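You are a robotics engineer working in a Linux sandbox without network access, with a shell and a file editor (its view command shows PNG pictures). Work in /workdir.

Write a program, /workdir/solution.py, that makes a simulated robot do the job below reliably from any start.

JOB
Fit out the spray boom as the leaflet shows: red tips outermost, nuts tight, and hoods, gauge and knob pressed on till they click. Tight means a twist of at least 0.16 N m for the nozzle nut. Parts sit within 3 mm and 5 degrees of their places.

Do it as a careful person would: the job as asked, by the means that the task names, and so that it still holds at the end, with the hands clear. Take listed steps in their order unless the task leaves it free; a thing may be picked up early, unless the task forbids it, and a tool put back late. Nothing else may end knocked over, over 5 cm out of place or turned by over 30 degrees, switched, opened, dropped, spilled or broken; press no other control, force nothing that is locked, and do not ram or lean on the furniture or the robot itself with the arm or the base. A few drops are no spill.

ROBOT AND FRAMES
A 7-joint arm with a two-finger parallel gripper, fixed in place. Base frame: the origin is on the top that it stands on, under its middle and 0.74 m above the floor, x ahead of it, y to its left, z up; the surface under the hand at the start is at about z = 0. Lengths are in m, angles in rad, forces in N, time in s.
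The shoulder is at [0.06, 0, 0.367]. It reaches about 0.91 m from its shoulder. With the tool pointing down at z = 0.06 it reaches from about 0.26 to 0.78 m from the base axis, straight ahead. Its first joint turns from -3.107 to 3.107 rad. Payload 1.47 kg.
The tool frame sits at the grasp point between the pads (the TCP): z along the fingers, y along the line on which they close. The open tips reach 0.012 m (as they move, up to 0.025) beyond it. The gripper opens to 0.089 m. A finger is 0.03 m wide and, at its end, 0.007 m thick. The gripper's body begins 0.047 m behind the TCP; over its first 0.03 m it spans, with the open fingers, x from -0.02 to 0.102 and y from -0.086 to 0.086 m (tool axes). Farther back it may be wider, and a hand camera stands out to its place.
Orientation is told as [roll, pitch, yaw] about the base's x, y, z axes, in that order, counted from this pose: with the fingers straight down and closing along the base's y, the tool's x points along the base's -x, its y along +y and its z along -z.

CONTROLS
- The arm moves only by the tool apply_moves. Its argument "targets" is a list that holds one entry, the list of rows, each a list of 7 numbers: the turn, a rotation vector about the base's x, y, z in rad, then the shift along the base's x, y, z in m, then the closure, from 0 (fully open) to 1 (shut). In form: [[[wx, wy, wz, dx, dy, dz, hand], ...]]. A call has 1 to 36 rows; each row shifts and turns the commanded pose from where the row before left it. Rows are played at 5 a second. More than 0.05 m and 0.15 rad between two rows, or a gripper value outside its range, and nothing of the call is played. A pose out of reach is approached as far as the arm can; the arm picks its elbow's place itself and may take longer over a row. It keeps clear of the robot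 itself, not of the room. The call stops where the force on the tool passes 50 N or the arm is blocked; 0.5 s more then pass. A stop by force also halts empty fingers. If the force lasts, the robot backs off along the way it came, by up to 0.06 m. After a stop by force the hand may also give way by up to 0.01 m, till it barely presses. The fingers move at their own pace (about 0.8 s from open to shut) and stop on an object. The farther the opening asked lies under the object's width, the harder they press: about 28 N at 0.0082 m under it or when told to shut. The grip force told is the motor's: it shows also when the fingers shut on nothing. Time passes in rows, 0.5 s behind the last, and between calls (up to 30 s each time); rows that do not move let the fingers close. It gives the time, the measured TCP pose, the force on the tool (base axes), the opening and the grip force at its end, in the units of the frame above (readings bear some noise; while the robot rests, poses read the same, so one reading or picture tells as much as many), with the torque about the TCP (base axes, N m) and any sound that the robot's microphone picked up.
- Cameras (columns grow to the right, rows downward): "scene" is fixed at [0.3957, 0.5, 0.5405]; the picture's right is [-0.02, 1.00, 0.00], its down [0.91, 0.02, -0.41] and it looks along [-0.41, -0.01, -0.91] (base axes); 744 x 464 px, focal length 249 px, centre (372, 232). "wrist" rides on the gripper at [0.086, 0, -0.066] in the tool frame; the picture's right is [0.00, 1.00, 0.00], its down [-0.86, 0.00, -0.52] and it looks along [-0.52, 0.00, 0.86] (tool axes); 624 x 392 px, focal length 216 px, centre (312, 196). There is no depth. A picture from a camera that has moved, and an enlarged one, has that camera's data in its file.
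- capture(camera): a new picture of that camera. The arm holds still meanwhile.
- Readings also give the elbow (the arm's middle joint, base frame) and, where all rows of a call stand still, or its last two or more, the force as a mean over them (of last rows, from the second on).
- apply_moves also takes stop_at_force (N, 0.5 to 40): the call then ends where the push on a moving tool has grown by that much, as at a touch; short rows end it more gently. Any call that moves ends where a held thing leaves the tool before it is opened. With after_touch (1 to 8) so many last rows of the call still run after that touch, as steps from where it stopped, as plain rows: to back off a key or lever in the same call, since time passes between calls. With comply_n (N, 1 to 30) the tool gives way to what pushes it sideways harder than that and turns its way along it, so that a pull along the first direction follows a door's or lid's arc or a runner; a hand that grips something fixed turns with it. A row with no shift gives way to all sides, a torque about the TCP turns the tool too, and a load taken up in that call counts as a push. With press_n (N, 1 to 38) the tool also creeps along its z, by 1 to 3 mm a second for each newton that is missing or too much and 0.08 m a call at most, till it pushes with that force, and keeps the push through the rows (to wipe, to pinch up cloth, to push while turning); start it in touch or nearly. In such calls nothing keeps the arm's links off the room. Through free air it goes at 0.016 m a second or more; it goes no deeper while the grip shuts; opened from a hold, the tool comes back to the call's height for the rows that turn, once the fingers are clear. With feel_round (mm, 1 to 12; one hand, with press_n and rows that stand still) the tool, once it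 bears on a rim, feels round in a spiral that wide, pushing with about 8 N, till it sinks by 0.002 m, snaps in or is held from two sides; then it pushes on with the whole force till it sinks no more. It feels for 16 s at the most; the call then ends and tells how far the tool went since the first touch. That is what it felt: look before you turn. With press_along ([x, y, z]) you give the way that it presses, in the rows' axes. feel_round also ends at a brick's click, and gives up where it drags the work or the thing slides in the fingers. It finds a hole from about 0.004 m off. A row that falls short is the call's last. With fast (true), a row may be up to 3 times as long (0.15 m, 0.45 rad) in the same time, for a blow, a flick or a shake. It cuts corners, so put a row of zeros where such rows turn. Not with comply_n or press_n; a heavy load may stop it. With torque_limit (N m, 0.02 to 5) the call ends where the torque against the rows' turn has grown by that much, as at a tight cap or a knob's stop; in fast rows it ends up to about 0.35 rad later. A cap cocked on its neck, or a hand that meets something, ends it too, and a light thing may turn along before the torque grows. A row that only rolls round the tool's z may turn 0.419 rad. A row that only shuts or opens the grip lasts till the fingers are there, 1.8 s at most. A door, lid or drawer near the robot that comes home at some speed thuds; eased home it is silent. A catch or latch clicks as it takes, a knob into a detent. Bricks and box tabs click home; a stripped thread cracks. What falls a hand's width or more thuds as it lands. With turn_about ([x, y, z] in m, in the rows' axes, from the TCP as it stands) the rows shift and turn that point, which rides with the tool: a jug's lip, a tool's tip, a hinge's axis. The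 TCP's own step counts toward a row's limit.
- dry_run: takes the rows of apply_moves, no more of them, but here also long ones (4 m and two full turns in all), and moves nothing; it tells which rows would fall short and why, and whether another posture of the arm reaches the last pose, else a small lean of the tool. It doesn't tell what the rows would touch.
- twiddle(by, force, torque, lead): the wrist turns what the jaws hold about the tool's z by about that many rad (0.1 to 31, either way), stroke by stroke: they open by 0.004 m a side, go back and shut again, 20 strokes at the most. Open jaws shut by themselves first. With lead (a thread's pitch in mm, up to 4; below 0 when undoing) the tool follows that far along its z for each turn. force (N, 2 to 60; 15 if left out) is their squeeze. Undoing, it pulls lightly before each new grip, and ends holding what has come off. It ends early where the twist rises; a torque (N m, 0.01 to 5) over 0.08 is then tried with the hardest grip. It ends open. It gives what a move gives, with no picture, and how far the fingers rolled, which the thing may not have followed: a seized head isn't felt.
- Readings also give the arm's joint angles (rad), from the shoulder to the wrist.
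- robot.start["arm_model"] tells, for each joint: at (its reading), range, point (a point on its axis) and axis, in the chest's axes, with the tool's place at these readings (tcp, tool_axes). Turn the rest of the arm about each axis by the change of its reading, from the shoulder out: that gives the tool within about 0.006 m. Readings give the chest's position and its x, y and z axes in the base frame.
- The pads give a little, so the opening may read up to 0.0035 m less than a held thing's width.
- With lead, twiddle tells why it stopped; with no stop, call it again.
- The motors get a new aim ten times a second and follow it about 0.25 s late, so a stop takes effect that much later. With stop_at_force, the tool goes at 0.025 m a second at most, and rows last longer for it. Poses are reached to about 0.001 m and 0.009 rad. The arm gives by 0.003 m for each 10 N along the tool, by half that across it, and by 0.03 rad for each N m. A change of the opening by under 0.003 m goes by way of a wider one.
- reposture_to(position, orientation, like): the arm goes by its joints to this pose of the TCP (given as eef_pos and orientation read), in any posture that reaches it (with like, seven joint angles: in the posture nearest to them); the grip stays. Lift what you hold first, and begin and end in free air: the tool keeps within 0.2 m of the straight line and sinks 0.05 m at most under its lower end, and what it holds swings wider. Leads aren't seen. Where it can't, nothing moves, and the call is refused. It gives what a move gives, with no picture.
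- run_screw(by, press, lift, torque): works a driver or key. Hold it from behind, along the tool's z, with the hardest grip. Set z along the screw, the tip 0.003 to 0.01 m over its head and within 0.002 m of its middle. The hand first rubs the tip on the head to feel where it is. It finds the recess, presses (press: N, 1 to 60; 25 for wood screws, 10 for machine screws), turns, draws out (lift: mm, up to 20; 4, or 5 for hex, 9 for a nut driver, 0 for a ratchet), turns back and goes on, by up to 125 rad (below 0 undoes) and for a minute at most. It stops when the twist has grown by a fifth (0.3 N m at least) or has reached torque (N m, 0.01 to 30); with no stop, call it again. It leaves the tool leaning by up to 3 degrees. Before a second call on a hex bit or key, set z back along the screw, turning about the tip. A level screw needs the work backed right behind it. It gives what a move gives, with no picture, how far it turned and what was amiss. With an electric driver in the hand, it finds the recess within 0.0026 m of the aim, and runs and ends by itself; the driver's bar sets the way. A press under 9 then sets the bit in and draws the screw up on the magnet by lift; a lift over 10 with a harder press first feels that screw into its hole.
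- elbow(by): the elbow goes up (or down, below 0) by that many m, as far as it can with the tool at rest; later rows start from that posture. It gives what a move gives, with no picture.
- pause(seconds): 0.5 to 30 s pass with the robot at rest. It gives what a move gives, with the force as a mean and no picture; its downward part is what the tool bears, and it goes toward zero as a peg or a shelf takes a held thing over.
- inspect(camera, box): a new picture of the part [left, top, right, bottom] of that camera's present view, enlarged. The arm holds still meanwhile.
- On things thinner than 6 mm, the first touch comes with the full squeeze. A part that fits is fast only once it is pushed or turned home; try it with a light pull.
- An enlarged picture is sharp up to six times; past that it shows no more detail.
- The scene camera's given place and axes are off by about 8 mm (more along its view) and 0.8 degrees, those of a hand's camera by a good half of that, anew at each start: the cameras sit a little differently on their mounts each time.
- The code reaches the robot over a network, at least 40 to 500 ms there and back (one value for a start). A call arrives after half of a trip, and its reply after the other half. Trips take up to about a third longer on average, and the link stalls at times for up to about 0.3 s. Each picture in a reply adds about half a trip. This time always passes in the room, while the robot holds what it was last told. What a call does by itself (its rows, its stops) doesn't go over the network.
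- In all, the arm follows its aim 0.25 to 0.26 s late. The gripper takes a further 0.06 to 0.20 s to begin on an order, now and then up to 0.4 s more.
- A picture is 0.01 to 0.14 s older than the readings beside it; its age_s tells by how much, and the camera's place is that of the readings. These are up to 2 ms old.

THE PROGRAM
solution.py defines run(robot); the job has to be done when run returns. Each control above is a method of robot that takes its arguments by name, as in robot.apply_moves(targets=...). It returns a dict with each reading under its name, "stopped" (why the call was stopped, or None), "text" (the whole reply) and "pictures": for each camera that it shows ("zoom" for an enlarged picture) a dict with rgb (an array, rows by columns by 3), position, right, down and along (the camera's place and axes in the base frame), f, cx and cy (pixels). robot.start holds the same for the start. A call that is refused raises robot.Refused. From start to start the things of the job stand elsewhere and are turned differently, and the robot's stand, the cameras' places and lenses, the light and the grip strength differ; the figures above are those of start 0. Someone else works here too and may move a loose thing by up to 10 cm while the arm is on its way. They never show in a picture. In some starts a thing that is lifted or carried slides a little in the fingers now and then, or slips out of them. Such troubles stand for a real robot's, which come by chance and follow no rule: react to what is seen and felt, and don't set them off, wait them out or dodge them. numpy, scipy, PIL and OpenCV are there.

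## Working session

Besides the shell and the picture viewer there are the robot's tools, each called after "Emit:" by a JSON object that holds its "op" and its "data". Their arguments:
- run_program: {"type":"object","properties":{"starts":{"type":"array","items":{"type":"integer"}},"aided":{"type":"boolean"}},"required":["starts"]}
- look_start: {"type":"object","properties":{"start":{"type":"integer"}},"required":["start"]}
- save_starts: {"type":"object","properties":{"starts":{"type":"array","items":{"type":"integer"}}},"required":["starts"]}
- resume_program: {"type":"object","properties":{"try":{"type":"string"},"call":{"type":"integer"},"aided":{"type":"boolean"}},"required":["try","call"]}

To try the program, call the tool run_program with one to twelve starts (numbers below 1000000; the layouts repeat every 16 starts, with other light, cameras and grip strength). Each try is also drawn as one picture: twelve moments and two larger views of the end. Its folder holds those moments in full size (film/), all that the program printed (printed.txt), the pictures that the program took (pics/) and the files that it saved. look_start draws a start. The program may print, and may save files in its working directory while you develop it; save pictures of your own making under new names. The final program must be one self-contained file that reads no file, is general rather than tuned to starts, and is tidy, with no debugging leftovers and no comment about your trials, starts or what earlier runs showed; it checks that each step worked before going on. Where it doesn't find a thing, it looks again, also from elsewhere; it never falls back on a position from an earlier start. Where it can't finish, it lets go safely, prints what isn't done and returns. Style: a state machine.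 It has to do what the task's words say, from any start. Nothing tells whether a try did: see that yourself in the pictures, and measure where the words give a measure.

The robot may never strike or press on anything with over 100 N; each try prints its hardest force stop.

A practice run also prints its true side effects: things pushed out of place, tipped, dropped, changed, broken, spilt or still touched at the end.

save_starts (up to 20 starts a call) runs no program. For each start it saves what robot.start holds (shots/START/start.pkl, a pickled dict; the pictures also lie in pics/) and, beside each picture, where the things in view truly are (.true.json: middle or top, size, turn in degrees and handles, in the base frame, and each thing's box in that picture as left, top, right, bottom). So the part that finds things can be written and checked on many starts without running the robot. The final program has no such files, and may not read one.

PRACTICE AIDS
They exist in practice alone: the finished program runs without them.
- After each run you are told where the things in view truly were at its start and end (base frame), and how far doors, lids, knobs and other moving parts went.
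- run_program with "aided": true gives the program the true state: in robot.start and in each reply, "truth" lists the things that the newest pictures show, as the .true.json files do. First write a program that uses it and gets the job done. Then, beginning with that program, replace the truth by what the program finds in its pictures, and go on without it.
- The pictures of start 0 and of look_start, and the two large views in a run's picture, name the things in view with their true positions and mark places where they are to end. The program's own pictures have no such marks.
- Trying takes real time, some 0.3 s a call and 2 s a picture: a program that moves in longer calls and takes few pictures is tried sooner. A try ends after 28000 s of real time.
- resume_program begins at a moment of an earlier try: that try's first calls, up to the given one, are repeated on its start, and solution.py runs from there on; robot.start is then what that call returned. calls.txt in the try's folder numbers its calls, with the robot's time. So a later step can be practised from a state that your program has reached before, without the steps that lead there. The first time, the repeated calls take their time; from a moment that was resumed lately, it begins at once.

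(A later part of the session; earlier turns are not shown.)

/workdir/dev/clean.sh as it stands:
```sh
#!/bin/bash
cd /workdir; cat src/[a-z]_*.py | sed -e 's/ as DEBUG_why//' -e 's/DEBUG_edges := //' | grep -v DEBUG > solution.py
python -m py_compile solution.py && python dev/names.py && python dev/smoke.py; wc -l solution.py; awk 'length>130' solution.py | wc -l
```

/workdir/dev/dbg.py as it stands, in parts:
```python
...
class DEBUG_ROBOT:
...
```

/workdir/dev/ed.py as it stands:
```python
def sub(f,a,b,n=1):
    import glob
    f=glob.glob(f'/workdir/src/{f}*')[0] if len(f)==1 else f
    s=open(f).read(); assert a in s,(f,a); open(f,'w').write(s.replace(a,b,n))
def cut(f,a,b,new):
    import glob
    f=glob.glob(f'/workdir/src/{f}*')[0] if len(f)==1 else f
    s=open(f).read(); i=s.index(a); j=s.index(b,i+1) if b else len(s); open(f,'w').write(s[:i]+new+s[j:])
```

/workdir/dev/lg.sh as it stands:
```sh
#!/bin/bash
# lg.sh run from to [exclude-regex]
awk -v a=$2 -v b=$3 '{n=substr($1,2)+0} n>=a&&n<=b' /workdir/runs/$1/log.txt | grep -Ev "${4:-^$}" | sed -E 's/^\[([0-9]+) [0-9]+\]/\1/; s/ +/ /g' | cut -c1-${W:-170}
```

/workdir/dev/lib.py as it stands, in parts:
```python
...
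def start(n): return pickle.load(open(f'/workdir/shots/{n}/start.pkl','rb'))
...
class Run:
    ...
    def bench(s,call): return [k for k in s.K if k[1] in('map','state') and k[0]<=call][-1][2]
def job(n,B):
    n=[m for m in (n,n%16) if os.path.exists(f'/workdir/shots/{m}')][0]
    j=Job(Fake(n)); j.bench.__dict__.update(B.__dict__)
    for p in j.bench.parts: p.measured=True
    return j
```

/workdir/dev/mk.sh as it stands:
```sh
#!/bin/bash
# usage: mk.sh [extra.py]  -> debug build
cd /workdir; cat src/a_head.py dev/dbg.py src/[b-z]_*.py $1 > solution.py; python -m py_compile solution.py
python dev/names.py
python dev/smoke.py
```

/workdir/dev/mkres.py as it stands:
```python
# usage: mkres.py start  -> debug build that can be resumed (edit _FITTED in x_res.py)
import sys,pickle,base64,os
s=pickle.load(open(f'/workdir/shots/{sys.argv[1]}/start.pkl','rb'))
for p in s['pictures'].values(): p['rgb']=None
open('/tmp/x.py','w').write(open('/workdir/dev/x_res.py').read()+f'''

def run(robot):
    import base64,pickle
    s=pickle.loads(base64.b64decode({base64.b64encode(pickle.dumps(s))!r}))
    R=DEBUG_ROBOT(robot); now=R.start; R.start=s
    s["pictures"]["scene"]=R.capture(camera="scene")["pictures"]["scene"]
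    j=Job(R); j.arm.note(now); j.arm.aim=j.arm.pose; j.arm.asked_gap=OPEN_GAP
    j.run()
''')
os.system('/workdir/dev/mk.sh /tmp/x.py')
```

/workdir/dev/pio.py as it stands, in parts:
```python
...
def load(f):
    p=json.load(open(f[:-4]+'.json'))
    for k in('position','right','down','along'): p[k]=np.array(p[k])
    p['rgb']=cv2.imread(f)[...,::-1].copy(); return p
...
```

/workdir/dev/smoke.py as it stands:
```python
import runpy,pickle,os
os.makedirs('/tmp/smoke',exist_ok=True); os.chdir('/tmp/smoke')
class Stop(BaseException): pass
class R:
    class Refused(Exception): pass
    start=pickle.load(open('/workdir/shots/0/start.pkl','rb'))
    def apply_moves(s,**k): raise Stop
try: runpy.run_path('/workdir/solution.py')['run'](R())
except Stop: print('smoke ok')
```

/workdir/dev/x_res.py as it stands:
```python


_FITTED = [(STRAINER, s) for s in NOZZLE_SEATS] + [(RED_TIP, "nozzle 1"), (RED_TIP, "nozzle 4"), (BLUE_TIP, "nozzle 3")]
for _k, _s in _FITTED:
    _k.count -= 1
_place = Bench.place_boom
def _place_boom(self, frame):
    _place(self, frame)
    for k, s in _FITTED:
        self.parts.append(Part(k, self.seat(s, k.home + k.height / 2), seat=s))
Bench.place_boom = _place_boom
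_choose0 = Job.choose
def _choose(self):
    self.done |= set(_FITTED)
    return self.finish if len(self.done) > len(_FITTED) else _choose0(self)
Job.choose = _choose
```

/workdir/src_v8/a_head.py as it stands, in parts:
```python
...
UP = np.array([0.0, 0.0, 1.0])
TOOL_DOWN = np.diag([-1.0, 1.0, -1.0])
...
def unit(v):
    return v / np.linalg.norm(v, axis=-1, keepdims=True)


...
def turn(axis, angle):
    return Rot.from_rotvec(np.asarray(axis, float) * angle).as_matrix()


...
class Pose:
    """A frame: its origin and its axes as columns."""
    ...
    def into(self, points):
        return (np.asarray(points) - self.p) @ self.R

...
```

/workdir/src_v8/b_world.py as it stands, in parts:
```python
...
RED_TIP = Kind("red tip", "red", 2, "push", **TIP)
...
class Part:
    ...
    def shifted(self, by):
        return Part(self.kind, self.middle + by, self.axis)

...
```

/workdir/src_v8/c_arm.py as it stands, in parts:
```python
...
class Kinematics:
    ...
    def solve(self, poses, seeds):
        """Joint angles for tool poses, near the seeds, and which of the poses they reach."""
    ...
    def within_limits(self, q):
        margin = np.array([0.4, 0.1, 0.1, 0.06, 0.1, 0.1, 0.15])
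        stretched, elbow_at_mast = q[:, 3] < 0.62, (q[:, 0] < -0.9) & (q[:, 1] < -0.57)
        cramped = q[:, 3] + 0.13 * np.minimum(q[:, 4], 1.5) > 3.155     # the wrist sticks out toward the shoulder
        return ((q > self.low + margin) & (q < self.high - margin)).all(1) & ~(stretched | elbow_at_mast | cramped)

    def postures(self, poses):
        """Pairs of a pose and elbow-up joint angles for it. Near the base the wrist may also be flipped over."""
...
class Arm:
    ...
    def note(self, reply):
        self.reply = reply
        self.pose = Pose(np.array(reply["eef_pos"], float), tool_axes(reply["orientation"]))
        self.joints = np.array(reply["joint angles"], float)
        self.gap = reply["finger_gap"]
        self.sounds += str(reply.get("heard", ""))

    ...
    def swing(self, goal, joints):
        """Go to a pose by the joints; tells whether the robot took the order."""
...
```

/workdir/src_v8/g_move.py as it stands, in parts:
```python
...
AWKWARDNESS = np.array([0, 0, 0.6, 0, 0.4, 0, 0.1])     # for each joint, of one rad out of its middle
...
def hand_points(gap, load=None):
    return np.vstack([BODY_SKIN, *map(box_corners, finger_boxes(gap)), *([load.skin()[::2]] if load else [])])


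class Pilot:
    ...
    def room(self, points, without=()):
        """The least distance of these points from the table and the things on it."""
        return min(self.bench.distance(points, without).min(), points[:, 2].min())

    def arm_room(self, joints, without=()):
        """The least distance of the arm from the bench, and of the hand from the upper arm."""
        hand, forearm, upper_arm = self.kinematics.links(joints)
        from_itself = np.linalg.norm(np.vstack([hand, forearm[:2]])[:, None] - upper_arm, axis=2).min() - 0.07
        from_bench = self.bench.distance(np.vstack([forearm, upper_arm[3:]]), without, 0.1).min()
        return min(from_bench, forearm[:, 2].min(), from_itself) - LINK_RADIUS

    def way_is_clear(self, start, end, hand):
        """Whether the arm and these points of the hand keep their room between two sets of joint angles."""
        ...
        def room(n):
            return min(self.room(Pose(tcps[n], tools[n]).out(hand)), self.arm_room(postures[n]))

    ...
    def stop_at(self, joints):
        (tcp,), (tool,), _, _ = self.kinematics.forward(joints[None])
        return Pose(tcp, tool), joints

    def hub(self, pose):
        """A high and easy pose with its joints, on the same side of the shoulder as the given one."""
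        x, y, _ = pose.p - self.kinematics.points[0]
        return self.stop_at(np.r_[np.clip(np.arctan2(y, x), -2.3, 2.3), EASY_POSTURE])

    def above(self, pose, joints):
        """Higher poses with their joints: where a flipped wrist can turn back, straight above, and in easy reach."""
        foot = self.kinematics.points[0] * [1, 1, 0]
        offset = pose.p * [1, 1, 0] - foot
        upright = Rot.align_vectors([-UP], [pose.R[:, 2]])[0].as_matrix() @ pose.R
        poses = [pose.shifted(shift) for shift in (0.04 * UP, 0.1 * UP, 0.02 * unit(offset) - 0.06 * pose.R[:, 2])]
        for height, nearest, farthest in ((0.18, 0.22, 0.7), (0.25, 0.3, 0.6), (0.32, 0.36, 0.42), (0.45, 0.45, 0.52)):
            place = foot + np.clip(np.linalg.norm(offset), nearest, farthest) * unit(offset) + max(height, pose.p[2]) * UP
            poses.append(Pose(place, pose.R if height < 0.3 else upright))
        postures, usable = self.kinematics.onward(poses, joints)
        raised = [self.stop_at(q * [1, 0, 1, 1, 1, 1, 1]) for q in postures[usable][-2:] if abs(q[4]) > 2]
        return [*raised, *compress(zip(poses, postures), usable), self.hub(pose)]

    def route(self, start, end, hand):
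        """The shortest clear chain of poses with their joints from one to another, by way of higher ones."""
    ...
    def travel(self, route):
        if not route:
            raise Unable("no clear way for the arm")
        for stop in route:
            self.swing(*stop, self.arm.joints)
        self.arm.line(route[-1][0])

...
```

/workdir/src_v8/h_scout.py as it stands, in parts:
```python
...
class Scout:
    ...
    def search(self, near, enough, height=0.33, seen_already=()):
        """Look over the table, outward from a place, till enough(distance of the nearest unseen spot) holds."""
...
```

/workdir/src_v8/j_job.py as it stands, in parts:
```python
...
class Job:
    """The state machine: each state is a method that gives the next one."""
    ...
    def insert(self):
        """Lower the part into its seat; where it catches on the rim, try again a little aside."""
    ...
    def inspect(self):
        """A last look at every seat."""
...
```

```bash
cd /workdir; W=190 dev/lg.sh 042_start3020 85 150 '^$|search|seat nozzle' | grep -v "post\|strainer" | head -60
```

```text
86 fit red tip 2 [0.5093 0.0422 0.0767] 0.8886 err [ 0.3 0.2 -0.3] tilt 0/0
92 seat tee [-0.1618 -0.115 0.0004]
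98 seat tap [-0.2241 0.2479 0.0003]
98 == _choose
98 STEP blue tip ['nozzle 2'] 1
98 == examine
105 fit blue tip 2 [ 0.3416 -0.062 0.01 ] 0.3637 err [-1.4 -1. 1. ] tilt 0/43
105 fit blue tip 2 [ 0.3426 -0.0608 0.0094] 0.6992 err [-0.4 0.2 0.4] tilt 42/43
105 == plan
105 plan blue tip 5.6978
105 PLAN blue tip -> nozzle 2 tilt 42->0 slant -42 foot [22.2 0. 10.1] hc 2.00 lean 12 play 12 cost 2.56
105 == approach
112 fit blue tip 1 [ 0.3427 -0.0607 0.0094] 0.7677 err [-0.3 0.3 0.4] tilt 42/43
113 == pick
115 pick miss [-0.2051 -0.1208 0.2988]
116 gap 0.0104 0.012 [ 0.1949 -0.4208 2.0988]
117 > apply_moves stopped in row 3: the held thing left the tool; the commanded pose is now the measured one None
117 TROUBLE Unable('the part has slipped out of the fingers') [ 0.348 -0.0449 0.048 ] 0.0035
117 == recover
120 == _choose
120 STEP blue tip ['nozzle 2'] 3
124 == examine
131 fit blue tip 2 [ 0.3405 -0.0585 0.01 ] 0.3958 err [-0.5 1.5 1. ] tilt 180/43
131 fit blue tip 2 [ 0.3407 -0.0605 0.0094] 0.7339 err [-0.3 -0.5 0.4] tilt 42/43
131 == plan
131 plan blue tip 5.7921
131 PLAN blue tip -> nozzle 2 tilt 42->0 slant 0 foot [-14. 0. 13.8] hc 2.06 lean 42 play 6 cost 3.73
131 == approach
137 fit blue tip 1 [ 0.3408 -0.0601 0.0094] 0.779 err [-0.2 -0.1 0.4] tilt 42/43
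138 == pick
140 pick miss [ 0.489 -0.3845 0.1729]
141 gap 0.012 0.012 [ 0.589 -0.1845 -0.3271]
143 == carry
147 == align
148 HELD true-guess (tool) [-0.5 0.1 0.8] tilt 1
148 in hand [-0.0483 0.0468 0.0893] 0.7581 err [ 0.4 -0.2 0.7] tilt 0/1
148 == insert
149 foot 0.079 0.0793 [-0.3069 0.1592] [-0.9, 0.4, -0.1]
150 foot 0.075 0.075 [-0.3069 0.1592] [0.0, -1.0, 0.0]
```

```bash
cd /workdir; cat > dev/holdstats.py <<'E'
import re,glob,collections
T=collections.defaultdict(lambda:collections.Counter())
for f in sorted(glob.glob('/workdir/runs/0[2-9][0-9]_*/log.txt')):
    if int(f.split('/')[3][:3])<26: continue
    cur=None
    for l in open(f):
        m=re.search(r'PLAN (.*?) -> (.*?) tilt (\d+)->(\d+) slant (-?\d+) foot \[\s*(\S+)\s+\S+\s+(\S+)\s*\] hc (\S+) lean (\d+)',l)
        if m:
            hc=float(m[8]); k=m[1].split()[-1]
            cur=(k,'' if hc<.9 else f"t{m[3]} s{abs(int(m[5]))} x{abs(float(m[6])):.0f} z{float(m[7]):.0f}",'<.9' if hc<.9 else hc)
        elif cur and 'TROUBLE' in l: T[cur][re.search(r"\('?\"?(.*?)['\"]",l)[1][:22] if 1 else 0]+=1; cur=None
        elif cur and ('DROP' in l): cur=None
        elif cur and '== release' in l: T[cur]['ok']+=1; cur=None
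for k in sorted(T,key=str): print(*k,dict(T[k]))
E
python dev/holdstats.py
```

```text
gauge  <.9 {'ok': 49, 'no way to grip the par': 1, 'something is under the': 1, 'the part does not go i': 1}
gauge t180 s144 x10 z-22 1.49 {'ok': 1}
hood  <.9 {'ok': 203, 'the part has slipped o': 3}
knob  <.9 {'ok': 49, 'the part is not betwee': 3}
knob t123 s114 x4 z-10 1.0 {'ok': 1}
knob t146 s120 x6 z-4 1.25 {'ok': 1}
knob t67 s24 x6 z13 0.97 {'ok': 1}
knob t90 s48 x1 z8 1.39 {'ok': 1}
nut  <.9 {'ok': 208, 'no clear way for the a': 1, 'the part has slipped o': 2, 'the part does not go i': 2}
nut t180 s114 x1 z-6 1.11 {'ok': 1}
nut t180 s114 x4 z-4 1.98 {'ok': 1}
nut t180 s126 x3 z-4 1.63 {'ok': 1}
nut t180 s144 x6 z-5 1.42 {'ok': 1}
nut t180 s150 x12 z-6 1.6 {'ok': 1}
nut t180 s156 x10 z-6 1.63 {'ok': 1}
nut t90 s42 x4 z3 1.11 {'ok': 1}
nut t90 s60 x4 z6 1.62 {'ok': 1}
strainer  <.9 {'ok': 216, 'the part is not betwee': 4, 'the part has slipped o': 1, 'no room for the hand': 2, 'the part does not go i': 1}
strainer t82 s72 x36 z6 1.58 {'ok': 1}
tip  <.9 {'ok': 172, 'the part is not betwee': 2, 'the part has slipped o': 1}
tip t0 s12 x8 z10 1.06 {'no clear way for the a': 1, 'ok': 4}
tip t0 s24 x5 z10 0.92 {'ok': 6, 'the part has slipped o': 1}
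tip t0 s24 x5 z13 1.46 {'ok': 1}
tip t101 s102 x26 z-5 2.76 {'ok': 1}
tip t104 s0 x11 z5 1.28 {'ok': 4}
tip t104 s102 x26 z-4 2.95 {'ok': 1}
tip t104 s102 x26 z-5 1.5 {'ok': 1}
tip t104 s102 x26 z-5 2.76 {'ok': 15}
tip t104 s12 x8 z7 1.13 {'ok': 1}
tip t104 s18 x9 z7 1.13 {'ok': 1}
tip t104 s42 x3 z10 1.9 {'ok': 7}
tip t104 s96 x26 z-2 3.11 {'ok': 1}
tip t106 s42 x3 z10 1.9 {'ok': 1}
tip t42 s0 x14 z14 2.06 {'ok': 1}
tip t42 s18 x4 z12 1.14 {'ok': 1}
tip t42 s24 x19 z11 1.7 {'ok': 1}
tip t42 s30 x6 z12 1.49 {'ok': 1}
tip t42 s42 x22 z10 2.0 {'the part has slipped o': 1}
tip t44 s36 x7 z11 1.53 {'ok': 1}
```

```bash
cd /workdir; cat > solution.py <<'E'
import numpy as np
from scipy.spatial.transform import Rotation as Rot
def run(robot):
    s = robot.start
    print({k: s[k] for k in ("eef_pos", "orientation", "finger_gap", "gripper_force")})
    r = robot.inspect(camera="wrist", box=[240, 190, 384, 280])
    t = r["truth"]; t = t.get("things", t) if isinstance(t, dict) else t
    R = Rot.from_euler("xyz", s["orientation"]).as_matrix() @ np.diag([-1., 1, -1])
    for x in t:
        if "blue" in x["name"]:
            print(x, ((np.array(x["centre"]) - s["eef_pos"]) @ R * 1000).round(1))
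E
grep -h " gap " runs/03[0-6]_*/log.txt | awk '{d=($4-$5)*1000; k=sprintf("%.1f %.1f",$5*1000,int(d*2+(d<0?-0.5:0.5))/2); c[k]++} END{for(k in c) print k":"c[k]}' | sort -k1,1n -k2,2n | tr '\n' ';'
```

```text
12.0 -8.0:1;12.0 -0.5:80;12.0 -0.0:39;12.0 0.0:56;12.0 0.5:7;16.0 -8.5:2;16.0 -8.0:1;16.0 -1.0:13;16.0 -0.5:37;16.0 -0.0:16;16.0 0.0:48;16.0 0.5:67;16.0 1.0:1;17.0 -0.0:1;22.6 -5.0:1;22.6 -4.0:1;22.6 -3.5:1;22.6 -1.5:1;28.0 -2.0:1;28.0 -1.5:22;28.0 -1.0:73;28.0 -0.5:80;28.0 -0.0:12;36.5 -8.0:2;36.5 -2.0:6;36.5 -1.5:9;36.5 -1.0:18;36.5 -0.5:13;36.5 -0.0:1;41.6 -1.5:1;41.6 -1.0:1;41.6 -0.5:18;41.6 -0.0:5;41.6 0.0:10;41.6 0.5:10;56.0 -2.5:1;56.0 -2.0:23;56.0 -1.5:31;56.0 -1.0:35;56.0 -0.5:57;56.0 -0.0:13;56.0 0.0:12;56.0 0.5:1;
```

Emit:
{"op": "resume_program", "data": {"try": "039_start3020", "call": 486, "aided": true}}

```text
start 3020: the program ran to its end; ended at 689 s after 1 calls; force stops 0; side effects: boom tip is still touched; picture: runs/043_start3020/film.png
truly, at the start (base frame, m): gauze strainer middle [0.3, -0.082, 0.013], turned 0.0 degrees; red spray tip middle [0.326, 0.092, 0.01], turned -39.0 degrees; gauze strainer middle [0.586, 0.075, 0.013], turned 178.0 degrees; blue spray tip middle [0.451, 0.064, 0.01], turned -10.0 degrees; gauze strainer middle [0.208, -0.149, 0.013], turned 87.0 degrees; blue spray tip middle [0.396, 0.004, 0.01], turned 173.0 degrees; gauze strainer middle [0.53, 0.108, 0.013], turned -141.0 degrees; red spray tip middle [0.124, -0.359, 0.01], turned -151.0 degrees; nozzle nut middle [0.527, 0.168, 0.011], turned 21.0 degrees; drift hood middle [0.294, 0.183, 0.025], turned 5.0 degrees; nozzle nut middle [0.544, 0.338, 0.011], turned 27.0 degrees; drift hood middle [0.656, 0.336, 0.025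], turned 102.0 degrees; nozzle nut middle [0.146, -0.32, 0.011], turned 59.0 degrees; drift hood middle [0.347, -0.441, 0.025], turned -131.0 degrees; nozzle nut middle [-0.008, -0.306, 0.011], turned -173.0 degrees; drift hood middle [0.177, -0.524, 0.025], turned -63.0 degrees
truly, at the end (base frame, m): gauze strainer middle [0.312, -0.155, 0.06], turned -12.0 degrees; red spray tip middle [0.509, 0.042, 0.077], turned -54.0 degrees; gauze strainer middle [0.41, -0.056, 0.06], turned 150.0 degrees; blue spray tip middle [0.41, -0.057, 0.077], turned 37.0 degrees; gauze strainer middle [0.212, -0.255, 0.06], turned 67.0 degrees; blue spray tip middle [0.353, -0.034, 0.05], turned 145.0 degrees; red spray tip middle [0.211, -0.255, 0.077], turned -118.0 degrees; nozzle nut middle [0.527, 0.168, 0.011], turned 21.0 degrees; drift hood middle [0.294, 0.183, 0.025], turned 5.0 degrees; drift hood middle [0.656, 0.336, 0.025], turned 102.0 degrees; nozzle nut middle [0.146, -0.32, 0.011], turned 59.0 degrees; drift hood middle [0.347, -0.441, 0.025], turned -131.0 degrees; nozzle nut middle [-0.008, -0.306, 0.011], turned -173.0 degrees; drift hood middle [0.177, -0.524, 0.025], turned -63.0 degrees; pressure gauge middle [0.213, 0.055, 0.018], turned 36.0 degrees; tap knob middle [0.254, -0.123, 0.01], turned 44.0 degrees
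{'eef_pos': [0.3513, -0.0165, 0.0766], 'orientation': [-0.578, 0.148, -0.337], 'finger_gap': 0.0115, 'gripper_force': 15.6}
{'name': 'blue spray tip', 'centre': [0.41, -0.057, 0.077], 'size': [0.016, 0.016, 0.02], 'yaw': 37.0, 'tilt': 0, 'foot_top_z': [0.067, 0.087]} [-68.  -21.5   1.5]
{'name': 'blue spray tip', 'centre': [0.353, -0.034, 0.05], 'size': [0.016, 0.016, 0.02], 'yaw': 145.0, 'tilt': 41, 'foot_top_z': [0.035, 0.065]} [-11.2   0.4  29.8]
```

```bash
cd /workdir; export OMP_NUM_THREADS=1 OPENBLAS_NUM_THREADS=1; cat > dev/mkx.py <<'E'
# usage: mkx.py start body.py -> debug build whose run() gives body(j, robot) a Job resumed at the present pose
import sys,pickle,base64,os
s=pickle.load(open(f'/workdir/shots/{sys.argv[1]}/start.pkl','rb'))
for p in s['pictures'].values(): p['rgb']=None
open('/tmp/x.py','w').write(open(sys.argv[2]).read()+f'''

def run(robot):
    import base64,pickle
    s=pickle.loads(base64.b64decode({base64.b64encode(pickle.dumps(s))!r}))
    R=DEBUG_ROBOT(robot); now=R.start; R.start=s
    j=Job(R); j.arm.note(now); j.arm.aim=j.arm.pose
    body(j,R)
''')
os.system('/workdir/dev/mk.sh /tmp/x.py 2>/dev/null')
E
cat > /tmp/b.py <<'E'

def body(j,R):
    a=j.arm; a.asked_gap=0.004; a.holding=0.012
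    print(a.pose.p,a.joints, 'camera',a.pose.out(j.eye.mount.p))
    out=unit((a.pose.p-[.06,0,0])*[1,1,0]); side=np.cross(UP,out)
    for o,s,u in ((.03,0,.03),(.06,0,.06),(.12,0,.12),(0,0,.06),(0,0,.12),(.03,-.05,.05),(.03,.05,.05)):
        t=R.dry_run(targets=[[[0,0,0,*(o*out+s*side+u*UP).tolist(),.95]]])["text"]
        print(o,s,u,t[:230].replace('\n',' '))
    q0=a.joints.copy()
    for name,q in (('hub',j.pilot.hub(a.pose)[1]),('q2',q0*[1,0,1,1,1,1,1]),('q2-',q0-[0,.5,0,0,0,0,0]),('q4',q0-[0,.3,0,.3,0,0,0])):
        p,_=j.pilot.stop_at(q)
        ok=a.swing(p,q); print(name,p.p,ok,a.joints)
        if ok and name!='hub':
            p,q=j.pilot.hub(a.pose); print('then hub',a.swing(p,q),a.joints)
        if ok: break
E
python dev/mkx.py 3020 /tmp/b.py
```

```text
[0.0311 0.4586 0.2979] [ 1.531 -0.002  0.105  2.131  0.     1.012 -1.508] camera [-0.0555  0.4579  0.3636]
```

Emit:
{"op": "resume_program", "data": {"try": "035_start3017", "call": 304, "aided": true}}

```text
start 3017: the program ran to its end; ended at 438 s after 10 calls; force stops 0; side effects: boom tip is still touched; picture: runs/044_start3017/film.png
truly, at the start (base frame, m): gauze strainer middle [0.42, 0.471, 0.013], turned 169.0 degrees; gauze strainer middle [0.422, 0.359, 0.013], turned -154.0 degrees; blue spray tip middle [0.475, 0.396, 0.01], turned -6.0 degrees; gauze strainer middle [0.539, 0.414, 0.013], turned -80.0 degrees; blue spray tip middle [0.195, -0.248, 0.01], turned -178.0 degrees; gauze strainer middle [0.366, 0.292, 0.013], turned -104.0 degrees; nozzle nut middle [0.548, 0.297, 0.011], turned 47.0 degrees; drift hood middle [0.774, 0.312, 0.025], turned 13.0 degrees; nozzle nut middle [0.379, 0.149, 0.011], turned 13.0 degrees; drift hood middle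 [0.737, 0.208, 0.025], turned -150.0 degrees; nozzle nut middle [0.095, -0.307, 0.011], turned 31.0 degrees; drift hood middle [0.4, -0.299, 0.025], turned -103.0 degrees; nozzle nut middle [0.274, -0.289, 0.011], turned 98.0 degrees; drift hood middle [0.059, -0.236, 0.025], turned -51.0 degrees; pressure gauge middle [0.242, 0.196, 0.018], turned -97.0 degrees; tap knob middle [0.23, -0.17, 0.01], turned 109.0 degrees
truly, at the end (base frame, m): gauze strainer middle [0.247, -0.078, 0.06], turned 84.0 degrees; red spray tip middle [0.544, 0.219, 0.077], turned 15.0 degrees; blue spray tip middle [0.195, -0.248, 0.01], turned -178.0 degrees; red spray tip middle [0.222, -0.119, 0.106], turned -11.0 degrees; nozzle nut middle [0.548, 0.297, 0.011], turned 47.0 degrees; drift hood middle [0.774, 0.312, 0.025], turned 13.0 degrees; nozzle nut middle [0.379, 0.149, 0.011], turned 13.0 degrees; drift hood middle [0.737, 0.208, 0.025], turned -150.0 degrees; nozzle nut middle [0.095, -0.307, 0.011], turned 31.0 degrees; drift hood middle [0.4, -0.299, 0.025], turned -103.0 degrees; nozzle nut middle [0.274, -0.289, 0.011], turned 98.0 degrees; drift hood middle [0.059, -0.236, 0.025], turned -51.0 degrees; pressure gauge middle [0.242, 0.196, 0.018], turned -97.0 degrees; tap knob middle [0.23, -0.17, 0.01], turned 109.0 degrees; boom pipe middle [0.44, 0.026, 0.041], turned -135.0 degrees; leaflet middle [0.6, -0.116, 0.133], turned -137.0 degrees
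[ 0.1749 -0.0613  0.0818] [-0.731  0.284  0.672  2.82   2.468 -0.38  -2.77 ] camera [ 0.2706 -0.0382  0.1279]
0.03 0 0.03 every row is in reach
0.06 0 0.06 every row is in reach
0.12 0 0.12 every row is in reach
0 0 0.06 would fall short: row 1 (row 1: the arm would meet the robot's body; short by 0.012 m and 0.0 rad; another posture of the arm reaches the last pose)
0 0 0.12 would fall short: row 1 (row 1: the arm would meet the robot's body; short by 0.073 m and 0.0 rad; another posture of the arm reaches the last pose)
0.03 -0.05 0.05 every row is in reach
0.03 0.05 0.05 every row is in reach
hub [ 0.4642 -0.2155  0.4996] False [-0.731  0.284  0.672  2.82   2.468 -0.38  -2.77 ]
q2 [ 0.2313 -0.1115  0.129 ] True [-0.763 -0.005  0.696  2.82   2.475 -0.377 -2.784]
then hub False [-0.763 -0.005  0.696  2.82   2.475 -0.377 -2.784]
```

```bash
cd /workdir; export OMP_NUM_THREADS=1 OPENBLAS_NUM_THREADS=1; python - <<'E'
import sys; sys.path.insert(0,'dev')
from ed import *
sub('g','for q in postures[usable][-2:] if abs(q[4]) > 2]','for q in (joints, *postures[usable][-2:]) if abs(q[4]) > 2]')
E
cat > dev/t62.py <<'E'
from lib import *
import lib
lib.DEBUG=lambda *a:None
np.set_printoptions(precision=3,suppress=True,linewidth=150)
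for d,n,tip,q0,q1 in (('036_start3017',3017,[.15,-.067,.01],[-0.709,0.274,0.661,2.834,2.466,-0.368,-2.759],[-0.3945,-0.26,0.,2.9495,-0.0005,0.6614,-0.0014]),
   ('033_start2035',2035,[.152,-.092,.01],[-0.934,0.321,0.73,2.801,2.36,-0.414,-2.744],[-0.4697,-0.0952,-0.,2.7897,0.0004,0.6565,0.0014])):
    r=Run('runs/'+d); j=job(n,r.B); P=j.pilot
    j.bench.parts=[p for p in j.bench.parts if np.linalg.norm(p.middle-tip)>.01]
    s,e=P.stop_at(np.array(q0)),P.stop_at(np.array(q1))
    hand=hand_points(0.012,Part(RED_TIP,np.array([-.01,0,.025]),-UP))
    stops=[s,e,*P.above(*s),*P.above(*e)]
    for n,(p,q) in enumerate(stops[:6]):
        print(n,p.p,q,''.join('x' if P.way_is_clear(q,o[1],hand) else '.' for o in stops), round(P.room(p.out(hand)),3), round(P.arm_room(q),3))
    print([p.p for p,q in P.route(s,e,hand)])
    out=unit((s[0].p-[.06,0,0])*[1,1,0])
    for o,u in ((.02,.04),(.03,.03),(.04,.05),(.06,.06),(.06,.1),(.12,.12)):
        q,ok=P.kinematics.solve([s[0].shifted(o*out+u*UP)],s[1]); print(o,u,q[0],ok,P.kinematics.within_limits(q))
E
python dev/t62.py
```

```text
0 [ 0.173 -0.061  0.082] [-0.709  0.274  0.661  2.834  2.466 -0.368 -2.759] x.xx.......... 0.013 0.044
1 [ 0.261 -0.084  0.132] [-0.395 -0.26   0.     2.95  -0.001  0.661 -0.001] .xxx.xxxxxxxxx 0.033 0.05
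2 [ 0.228 -0.108  0.126] [-0.709  0.     0.661  2.834  2.466 -0.368 -2.759] xxxx.xxxxxxxxx 0.034 0.05
3 [ 0.172 -0.159  0.17 ] [-1.582  0.     1.575  2.89   2.3   -0.663 -2.558] xxxxx.xxxxxxxx 0.036 0.043
4 [ 0.173 -0.061  0.122] [-1.582  0.435  1.575  2.89   2.3   -0.663 -2.558] ...xx......... 0.013 0.038
5 [ 0.463 -0.217  0.5  ] [-0.495 -0.4    0.     2.1    0.     1.     0.   ] .xx..xxxxxxxxx 0.06 0.05
[array([ 0.228, -0.108,  0.126]), array([ 0.261, -0.084,  0.132])]
0.02 0.04 [-1.509  0.438  1.46   2.82   2.3   -0.68  -2.62 ] [ True] [ True]
0.03 0.03 [-1.359  0.414  1.284  2.781  2.3   -0.634 -2.65 ] [ True] [ True]
0.04 0.05 [-0.772  0.14   0.545  2.667  2.828 -0.564 -3.316] [ True] [False]
0.06 0.06 [-0.872  0.163  0.63   2.599  2.809 -0.623 -3.322] [ True] [False]
0.06 0.1 [-1.765  0.127  1.53   2.588  2.82  -0.764 -3.34 ] [ True] [False]
0.12 0.12 [-1.291  0.227  1.044  2.366  2.76  -0.886 -3.338] [ True] [False]
0 [ 0.175 -0.089  0.08 ] [-0.934  0.321  0.73   2.801  2.36  -0.414 -2.744] x.xx.......... 0.017 0.05
1 [ 0.297 -0.12   0.131] [-0.47  -0.095 -0.     2.79   0.     0.656  0.001] .xxx.xxxxxxxxx 0.031 0.05
2 [ 0.224 -0.156  0.139] [-0.934  0.     0.73   2.801  2.36  -0.414 -2.744] xxxxxxxxxxxxxx 0.058 0.05
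3 [ 0.168 -0.181  0.174] [-1.645  0.     1.459  2.835  2.3   -0.664 -2.68 ] xxxxxxxxxxxxxx 0.049 0.05
4 [ 0.175 -0.089  0.12 ] [-1.645  0.417  1.459  2.835  2.3   -0.664 -2.68 ] ..xxxxx..x.x.x 0.014 0.05
5 [ 0.422 -0.28   0.499] [-0.658 -0.4    0.     2.1    0.     1.     0.   ] .xxxxxxxxxxxxx 0.06 0.05
[array([ 0.224, -0.156,  0.139]), array([ 0.297, -0.12 ,  0.131])]
0.02 0.04 [-1.573  0.429  1.349  2.765  2.3   -0.685 -2.736] [ True] [ True]
0.03 0.03 [-1.433  0.422  1.188  2.727  2.292 -0.649 -2.754] [ True] [ True]
0.04 0.05 [-0.923  0.185  0.55   2.619  2.767 -0.583 -3.339] [ True] [False]
0.06 0.06 [-1.021  0.21   0.635  2.551  2.746 -0.644 -3.344] [ True] [False]
0.06 0.1 [-1.673  0.175  1.3    2.541  2.749 -0.782 -3.352] [ True] [False]
0.12 0.12 [-1.394  0.287  1.011  2.317  2.693 -0.911 -3.361] [ True] [False]
```

```bash
cd /workdir; export OMP_NUM_THREADS=1 OPENBLAS_NUM_THREADS=1; cat > /tmp/b.py <<'E'

def body(j,R):
    a=j.arm; a.asked_gap=0.004; a.holding=0.012; P=j.pilot
    P.travel([P.stop_at(a.joints*[1,0,1,1,1,1,1]),P.stop_at(np.array([-0.3945,-0.26,0.,2.9495,-0.0005,0.6614,-0.0014]))])
    print(a.pose.p,a.joints)
E
python dev/mkx.py 3020 /tmp/b.py
```

```text
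(no output)
```

Emit:
{"op": "resume_program", "data": {"try": "035_start3017", "call": 304, "aided": true}}

```text
start 3017: the program ran to its end; ended at 445 s after 8 calls; force stops 0; side effects: boom tip is still touched; picture: runs/045_start3017/film.png
truly, at the start (base frame, m): gauze strainer middle [0.42, 0.471, 0.013], turned 169.0 degrees; gauze strainer middle [0.422, 0.359, 0.013], turned -154.0 degrees; blue spray tip middle [0.475, 0.396, 0.01], turned -6.0 degrees; gauze strainer middle [0.539, 0.414, 0.013], turned -80.0 degrees; blue spray tip middle [0.195, -0.248, 0.01], turned -178.0 degrees; gauze strainer middle [0.366, 0.292, 0.013], turned -104.0 degrees; nozzle nut middle [0.548, 0.297, 0.011], turned 47.0 degrees; drift hood middle [0.774, 0.312, 0.025], turned 13.0 degrees; nozzle nut middle [0.379, 0.149, 0.011], turned 13.0 degrees; drift hood middle [0.737, 0.208, 0.025], turned -150.0 degrees; nozzle nut middle [0.095, -0.307, 0.011], turned 31.0 degrees; drift hood middle [0.4, -0.299, 0.025], turned -103.0 degrees; nozzle nut middle [0.274, -0.289, 0.011], turned 98.0 degrees; drift hood middle [0.059, -0.236, 0.025], turned -51.0 degrees; pressure gauge middle [0.242, 0.196, 0.018], turned -97.0 degrees; tap knob middle [0.23, -0.17, 0.01], turned 109.0 degrees
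truly, at the end (base frame, m): gauze strainer middle [0.247, -0.078, 0.06], turned 84.0 degrees; red spray tip middle [0.544, 0.219, 0.077], turned 15.0 degrees; gauze strainer middle [0.346, 0.021, 0.06], turned -104.0 degrees; blue spray tip middle [0.195, -0.248, 0.01], turned -178.0 degrees; red spray tip middle [0.247, -0.078, 0.11], turned -48.0 degrees; nozzle nut middle [0.548, 0.297, 0.011], turned 47.0 degrees; drift hood middle [0.774, 0.312, 0.025], turned 13.0 degrees; nozzle nut middle [0.379, 0.149, 0.011], turned 13.0 degrees; drift hood middle [0.737, 0.208, 0.025], turned -150.0 degrees; nozzle nut middle [0.095, -0.307, 0.011], turned 31.0 degrees; drift hood middle [0.4, -0.299, 0.025], turned -103.0 degrees; nozzle nut middle [0.274, -0.289, 0.011], turned 98.0 degrees; drift hood middle [0.059, -0.236, 0.025], turned -51.0 degrees; pressure gauge middle [0.242, 0.196, 0.018], turned -97.0 degrees; tap knob middle [0.23, -0.17, 0.01], turned 109.0 degrees; boom pipe middle [0.44, 0.026, 0.041], turned -135.0 degrees
[ 0.2611 -0.0839  0.132 ] [-0.389 -0.264 -0.007  2.953 -0.003  0.658 -0.002]
```

```bash
cd /workdir; sed -E 's/ +/ /g' runs/045_start3017/log.txt | cut -c1-170 | head -20; cat runs/045_start3017/calls.txt | tail -8
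```

```text
[2 437] refused [-0.747 -0.005 0.693 2.824 2.466 -0.377 -2.761] [-0.6589 -0.0688 0.5197 2.8554 1.8494 -0.1174 -2.0711] it found no way there; nothing moved
304 435.9 s apply_moves
305 437.1 s reposture_to
306 438.4 s reposture_to
307 439.7 s reposture_to
308 441.3 s reposture_to
309 442.9 s reposture_to
310 444.5 s reposture_to
311 445.3 s apply_moves
```

```bash
cd /workdir; export OMP_NUM_THREADS=1 OPENBLAS_NUM_THREADS=1; cat > /tmp/b.py <<'E'

def body(j,R):
    a=j.arm; a.asked_gap=0.004; P=j.pilot
    def show(tag):
        t=R.inspect(camera="wrist", box=[240, 190, 384, 280])["truth"]; t = t.get("things", t) if isinstance(t, dict) else t
        print(tag,a.reply["t"],a.gap,a.reply["gripper_force"],a.reply["stopped"],[((a.pose.into(x["centre"])*1000).round(1).tolist(),x["tilt"]) for x in t if "blue" in x["name"] and abs(x["centre"][0]-.41)+abs(x["centre"][2]-.077)>.004])
    show("start"); q0=a.joints.copy()
    high=a.pose.shifted(0.08*UP); q1=P.kinematics.solve([high],q0)[0][0]
    a.swing(high,q1); show("up")
    goal=Pose(np.array([0.311,-0.155,0.14]),turn(UP,-0.5)@TOOL_DOWN@turn(UP,0))
    opts=P.kinematics.postures([Pose(goal.p,turn(UP,y)@TOOL_DOWN) for y in np.arange(0,6.28,.2)])
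    goal,q2=min(opts,key=lambda o:abs(o[1])@AWKWARDNESS)
    for n in range(2):
        a.swing(goal,q2); show("over")
        a.swing(high,q1); show("back")
E
python dev/mkx.py 3020 /tmp/b.py; awk '$1>=480 && $1<=491' runs/039_start3020/calls.txt | tr '\n' ';'
```

```text
480 678.9 s capture;481 681.6 s apply_moves;482 683.0 s apply_moves;483 683.9 s apply_moves;484 685.6 s apply_moves;485 686.8 s apply_moves;486 688.4 s apply_moves;487 689.6 s reposture_to;488 691.8 s reposture_to;489 693.4 s apply_moves;490 695.0 s apply_moves;491 697.0 s reposture_to;
```

Emit:
{"op": "resume_program", "data": {"try": "039_start3020", "call": 486, "aided": true}}

```text
start 3020: the program ran to its end; ended at 705 s after 11 calls; force stops 0; side effects: boom tip is still touched; picture: runs/046_start3020/film.png
truly, at the start (base frame, m): gauze strainer middle [0.3, -0.082, 0.013], turned 0.0 degrees; red spray tip middle [0.326, 0.092, 0.01], turned -39.0 degrees; gauze strainer middle [0.586, 0.075, 0.013], turned 178.0 degrees; blue spray tip middle [0.451, 0.064, 0.01], turned -10.0 degrees; gauze strainer middle [0.208, -0.149, 0.013], turned 87.0 degrees; blue spray tip middle [0.396, 0.004, 0.01], turned 173.0 degrees; gauze strainer middle [0.53, 0.108, 0.013], turned -141.0 degrees; red spray tip middle [0.124, -0.359, 0.01], turned -151.0 degrees; nozzle nut middle [0.527, 0.168, 0.011], turned 21.0 degrees; drift hood middle [0.294, 0.183, 0.025], turned 5.0 degrees; nozzle nut middle [0.544, 0.338, 0.011], turned 27.0 degrees; drift hood middle [0.656, 0.336, 0.025], turned 102.0 degrees; nozzle nut middle [0.146, -0.32, 0.011], turned 59.0 degrees; drift hood middle [0.347, -0.441, 0.025], turned -131.0 degrees; nozzle nut middle [-0.008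, -0.306, 0.011], turned -173.0 degrees; drift hood middle [0.177, -0.524, 0.025], turned -63.0 degrees
truly, at the end (base frame, m): gauze strainer middle [0.312, -0.155, 0.06], turned -12.0 degrees; red spray tip middle [0.509, 0.042, 0.077], turned -54.0 degrees; blue spray tip middle [0.41, -0.057, 0.077], turned 37.0 degrees; gauze strainer middle [0.212, -0.255, 0.06], turned 67.0 degrees; blue spray tip middle [0.353, -0.034, 0.13], turned 145.0 degrees; red spray tip middle [0.211, -0.255, 0.077], turned -118.0 degrees; nozzle nut middle [0.527, 0.168, 0.011], turned 21.0 degrees; drift hood middle [0.294, 0.183, 0.025], turned 5.0 degrees; nozzle nut middle [0.544, 0.338, 0.011], turned 27.0 degrees; drift hood middle [0.656, 0.336, 0.025], turned 102.0 degrees; nozzle nut middle [0.146, -0.32, 0.011], turned 59.0 degrees; drift hood middle [0.347, -0.441, 0.025], turned -131.0 degrees; nozzle nut middle [-0.008, -0.306, 0.011], turned -173.0 degrees; drift hood middle [0.177, -0.524, 0.025], turned -63.0 degrees; pressure gauge middle [0.213, 0.055, 0.018], turned 36.0 degrees; tap knob middle [0.254, -0.123, 0.01], turned 44.0 degrees
start 688.4 0.0115 15.6 None [([-11.2, 0.4, 29.8], 41)]
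up 689.7 0.0115 15.8 None [([-11.0, 0.5, 29.6], 41)]
over 693.4 0.0115 16.2 None [([-11.1, 0.5, 29.5], 20)]
back 697.0 0.0115 16.5 None [([-11.3, -0.1, 30.1], 41)]
over 700.6 0.0115 16.3 None [([-11.6, 0.0, 29.8], 20)]
back 704.3 0.0115 16.1 None [([-11.7, 0.2, 30.1], 41)]
```

```bash
cd /workdir; cat > solution.py <<'E'
def run(robot):
    print(robot.start["text"].replace("\n", "; ")[:520])
    for n in range(3):
        r = robot.capture(camera="scene")
        t = r["truth"]; t = t.get("things", t) if isinstance(t, dict) else t
        print([(x["centre"], x["tilt"]) for x in t if "blue" in x["name"]])
        r = robot.capture(camera="wrist")
        t = r["truth"]; t = t.get("things", t) if isinstance(t, dict) else t
        print([(x["centre"], x["tilt"]) for x in t if "blue" in x["name"]])
E
```

```text
(no output)
```

Emit:
{"op": "resume_program", "data": {"try": "039_start3020", "call": 487, "aided": true}}

```text
start 3020: the program ran to its end; ended at 691 s after 6 calls; force stops 0; side effects: boom tip is still touched; picture: runs/047_start3020/film.png
truly, at the start (base frame, m): gauze strainer middle [0.3, -0.082, 0.013], turned 0.0 degrees; red spray tip middle [0.326, 0.092, 0.01], turned -39.0 degrees; gauze strainer middle [0.586, 0.075, 0.013], turned 178.0 degrees; blue spray tip middle [0.451, 0.064, 0.01], turned -10.0 degrees; gauze strainer middle [0.208, -0.149, 0.013], turned 87.0 degrees; blue spray tip middle [0.396, 0.004, 0.01], turned 173.0 degrees; gauze strainer middle [0.53, 0.108, 0.013], turned -141.0 degrees; red spray tip middle [0.124, -0.359, 0.01], turned -151.0 degrees; nozzle nut middle [0.527, 0.168, 0.011], turned 21.0 degrees; drift hood middle [0.294, 0.183, 0.025], turned 5.0 degrees; nozzle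 nut middle [0.544, 0.338, 0.011], turned 27.0 degrees; drift hood middle [0.656, 0.336, 0.025], turned 102.0 degrees; nozzle nut middle [0.146, -0.32, 0.011], turned 59.0 degrees; drift hood middle [0.347, -0.441, 0.025], turned -131.0 degrees; nozzle nut middle [-0.008, -0.306, 0.011], turned -173.0 degrees; drift hood middle [0.177, -0.524, 0.025], turned -63.0 degrees
truly, at the end (base frame, m): gauze strainer middle [0.312, -0.155, 0.06], turned -12.0 degrees; red spray tip middle [0.509, 0.042, 0.077], turned -54.0 degrees; gauze strainer middle [0.41, -0.056, 0.06], turned 150.0 degrees; blue spray tip middle [0.41, -0.057, 0.077], turned 37.0 degrees; gauze strainer middle [0.212, -0.255, 0.06], turned 67.0 degrees; blue spray tip middle [0.354, -0.034, 0.091], turned 145.0 degrees; red spray tip middle [0.211, -0.255, 0.077], turned -118.0 degrees; nozzle nut middle [0.527, 0.168, 0.011], turned 21.0 degrees; drift hood middle [0.294, 0.183, 0.025], turned 5.0 degrees; drift hood middle [0.656, 0.336, 0.025], turned 102.0 degrees; nozzle nut middle [0.146, -0.32, 0.011], turned 59.0 degrees; drift hood middle [0.347, -0.441, 0.025], turned -131.0 degrees; nozzle nut middle [-0.008, -0.306, 0.011], turned -173.0 degrees; drift hood middle [0.177, -0.524, 0.025], turned -63.0 degrees; pressure gauge middle [0.213, 0.055, 0.018], turned 36.0 degrees; tap knob middle [0.254, -0.123, 0.01], turned 44.0 degrees
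t: 689.6; eef_pos: [0.3518, -0.0169, 0.1175]; orientation: [-0.578, 0.147, -0.337]; force: [-0.4, -0.6, 0.0]; wrist_torque: [-0.03, 0.01, 0.01]; finger_gap: 0.0115; gripper_force: 15.6; joint angles: [0.188, 0.197, 0.017, 2.531, -0.534, 0.925, -2.206]; elbow: [0.1653, 0.0184, 0.6432]; chest position: [-0.0001, -0.0, 0.3672]; chest axes: [[1.0, 0.0, 0.0], [0.0, 1.0, 0.0], [0.0, 0.0, 1.0]]
[([0.41, -0.057, 0.077], 0), ([0.354, -0.034, 0.091], 41)]
[([0.41, -0.057, 0.077], 0), ([0.354, -0.034, 0.091], 41)]
[([0.41, -0.057, 0.077], 0), ([0.354, -0.034, 0.091], 41)]
[([0.41, -0.057, 0.077], 0), ([0.354, -0.034, 0.091], 41)]
[([0.41, -0.057, 0.077], 0), ([0.354, -0.034, 0.091], 41)]
[([0.41, -0.057, 0.077], 0), ([0.354, -0.034, 0.091], 41)]
```

Emit:
{"op": "resume_program", "data": {"try": "039_start3020", "call": 488, "aided": true}}

```text
start 3020: the program ran to its end; ended at 693 s after 6 calls; force stops 0; side effects: none; picture: runs/048_start3020/film.png
truly, at the start (base frame, m): gauze strainer middle [0.3, -0.082, 0.013], turned 0.0 degrees; red spray tip middle [0.326, 0.092, 0.01], turned -39.0 degrees; gauze strainer middle [0.586, 0.075, 0.013], turned 178.0 degrees; blue spray tip middle [0.451, 0.064, 0.01], turned -10.0 degrees; gauze strainer middle [0.208, -0.149, 0.013], turned 87.0 degrees; blue spray tip middle [0.396, 0.004, 0.01], turned 173.0 degrees; gauze strainer middle [0.53, 0.108, 0.013], turned -141.0 degrees; red spray tip middle [0.124, -0.359, 0.01], turned -151.0 degrees; nozzle nut middle [0.527, 0.168, 0.011], turned 21.0 degrees; drift hood middle [0.294, 0.183, 0.025], turned 5.0 degrees; nozzle nut middle [0.544, 0.338, 0.011], turned 27.0 degrees; drift hood middle [0.656, 0.336, 0.025], turned 102.0 degrees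; nozzle nut middle [0.146, -0.32, 0.011], turned 59.0 degrees; drift hood middle [0.347, -0.441, 0.025], turned -131.0 degrees; nozzle nut middle [-0.008, -0.306, 0.011], turned -173.0 degrees; drift hood middle [0.177, -0.524, 0.025], turned -63.0 degrees
truly, at the end (base frame, m): gauze strainer middle [0.312, -0.155, 0.06], turned -12.0 degrees; gauze strainer middle [0.41, -0.056, 0.06], turned 150.0 degrees; blue spray tip middle [0.41, -0.057, 0.077], turned 37.0 degrees; red spray tip middle [0.211, -0.255, 0.077], turned -118.0 degrees; drift hood middle [0.294, 0.183, 0.025], turned 5.0 degrees; nozzle nut middle [0.146, -0.32, 0.011], turned 59.0 degrees; drift hood middle [0.347, -0.441, 0.025], turned -131.0 degrees; nozzle nut middle [-0.008, -0.306, 0.011], turned -173.0 degrees; drift hood middle [0.177, -0.524, 0.025], turned -63.0 degrees; pressure gauge middle [0.213, 0.055, 0.018], turned 36.0 degrees; tap knob middle [0.254, -0.123, 0.01], turned 44.0 degrees; boom pipe middle [0.405, -0.151, 0.041], turned -135.0 degrees; leaflet middle [0.61, -0.274, 0.133], turned -125.0 degrees
t: 691.8; eef_pos: [0.3416, -0.0966, 0.1236]; orientation: [-0.26, -0.11, -2.166]; force: [-0.5, -0.3, -0.1]; wrist_torque: [-0.05, 0.01, 0.03]; finger_gap: 0.0047; gripper_force: 0.1; joint angles: [-0.176, 0.072, -0.136, 2.616, -0.03, 0.735, -1.248]; elbow: [0.1293, -0.0226, 0.6552]; chest position: [-0.0001, -0.0, 0.3672]; chest axes: [[1.0, -0.0001, 0.0], [0.0001, 1.0, 0.0], [0.0, 0.0, 1.0]]; stopped: the held thing left the tool; the commanded pose is now the measured one
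[([0.083, -0.035, 0.01], 55)]
[([0.41, -0.057, 0.077], 0)]
[([0.41, -0.057, 0.077], 0)]
[([0.41, -0.057, 0.077], 0)]
[([0.41, -0.057, 0.077], 0)]
[([0.41, -0.057, 0.077], 0)]
```

```bash
cd /workdir; export OMP_NUM_THREADS=1 OPENBLAS_NUM_THREADS=1; cp -r src src_v9; dev/clean.sh; cp solution.py dev/clean_v9.py; grep -c -i "debug\|open(\|pickle\|truth" solution.py
```

```text
smoke ok
1954 solution.py
0
0
```

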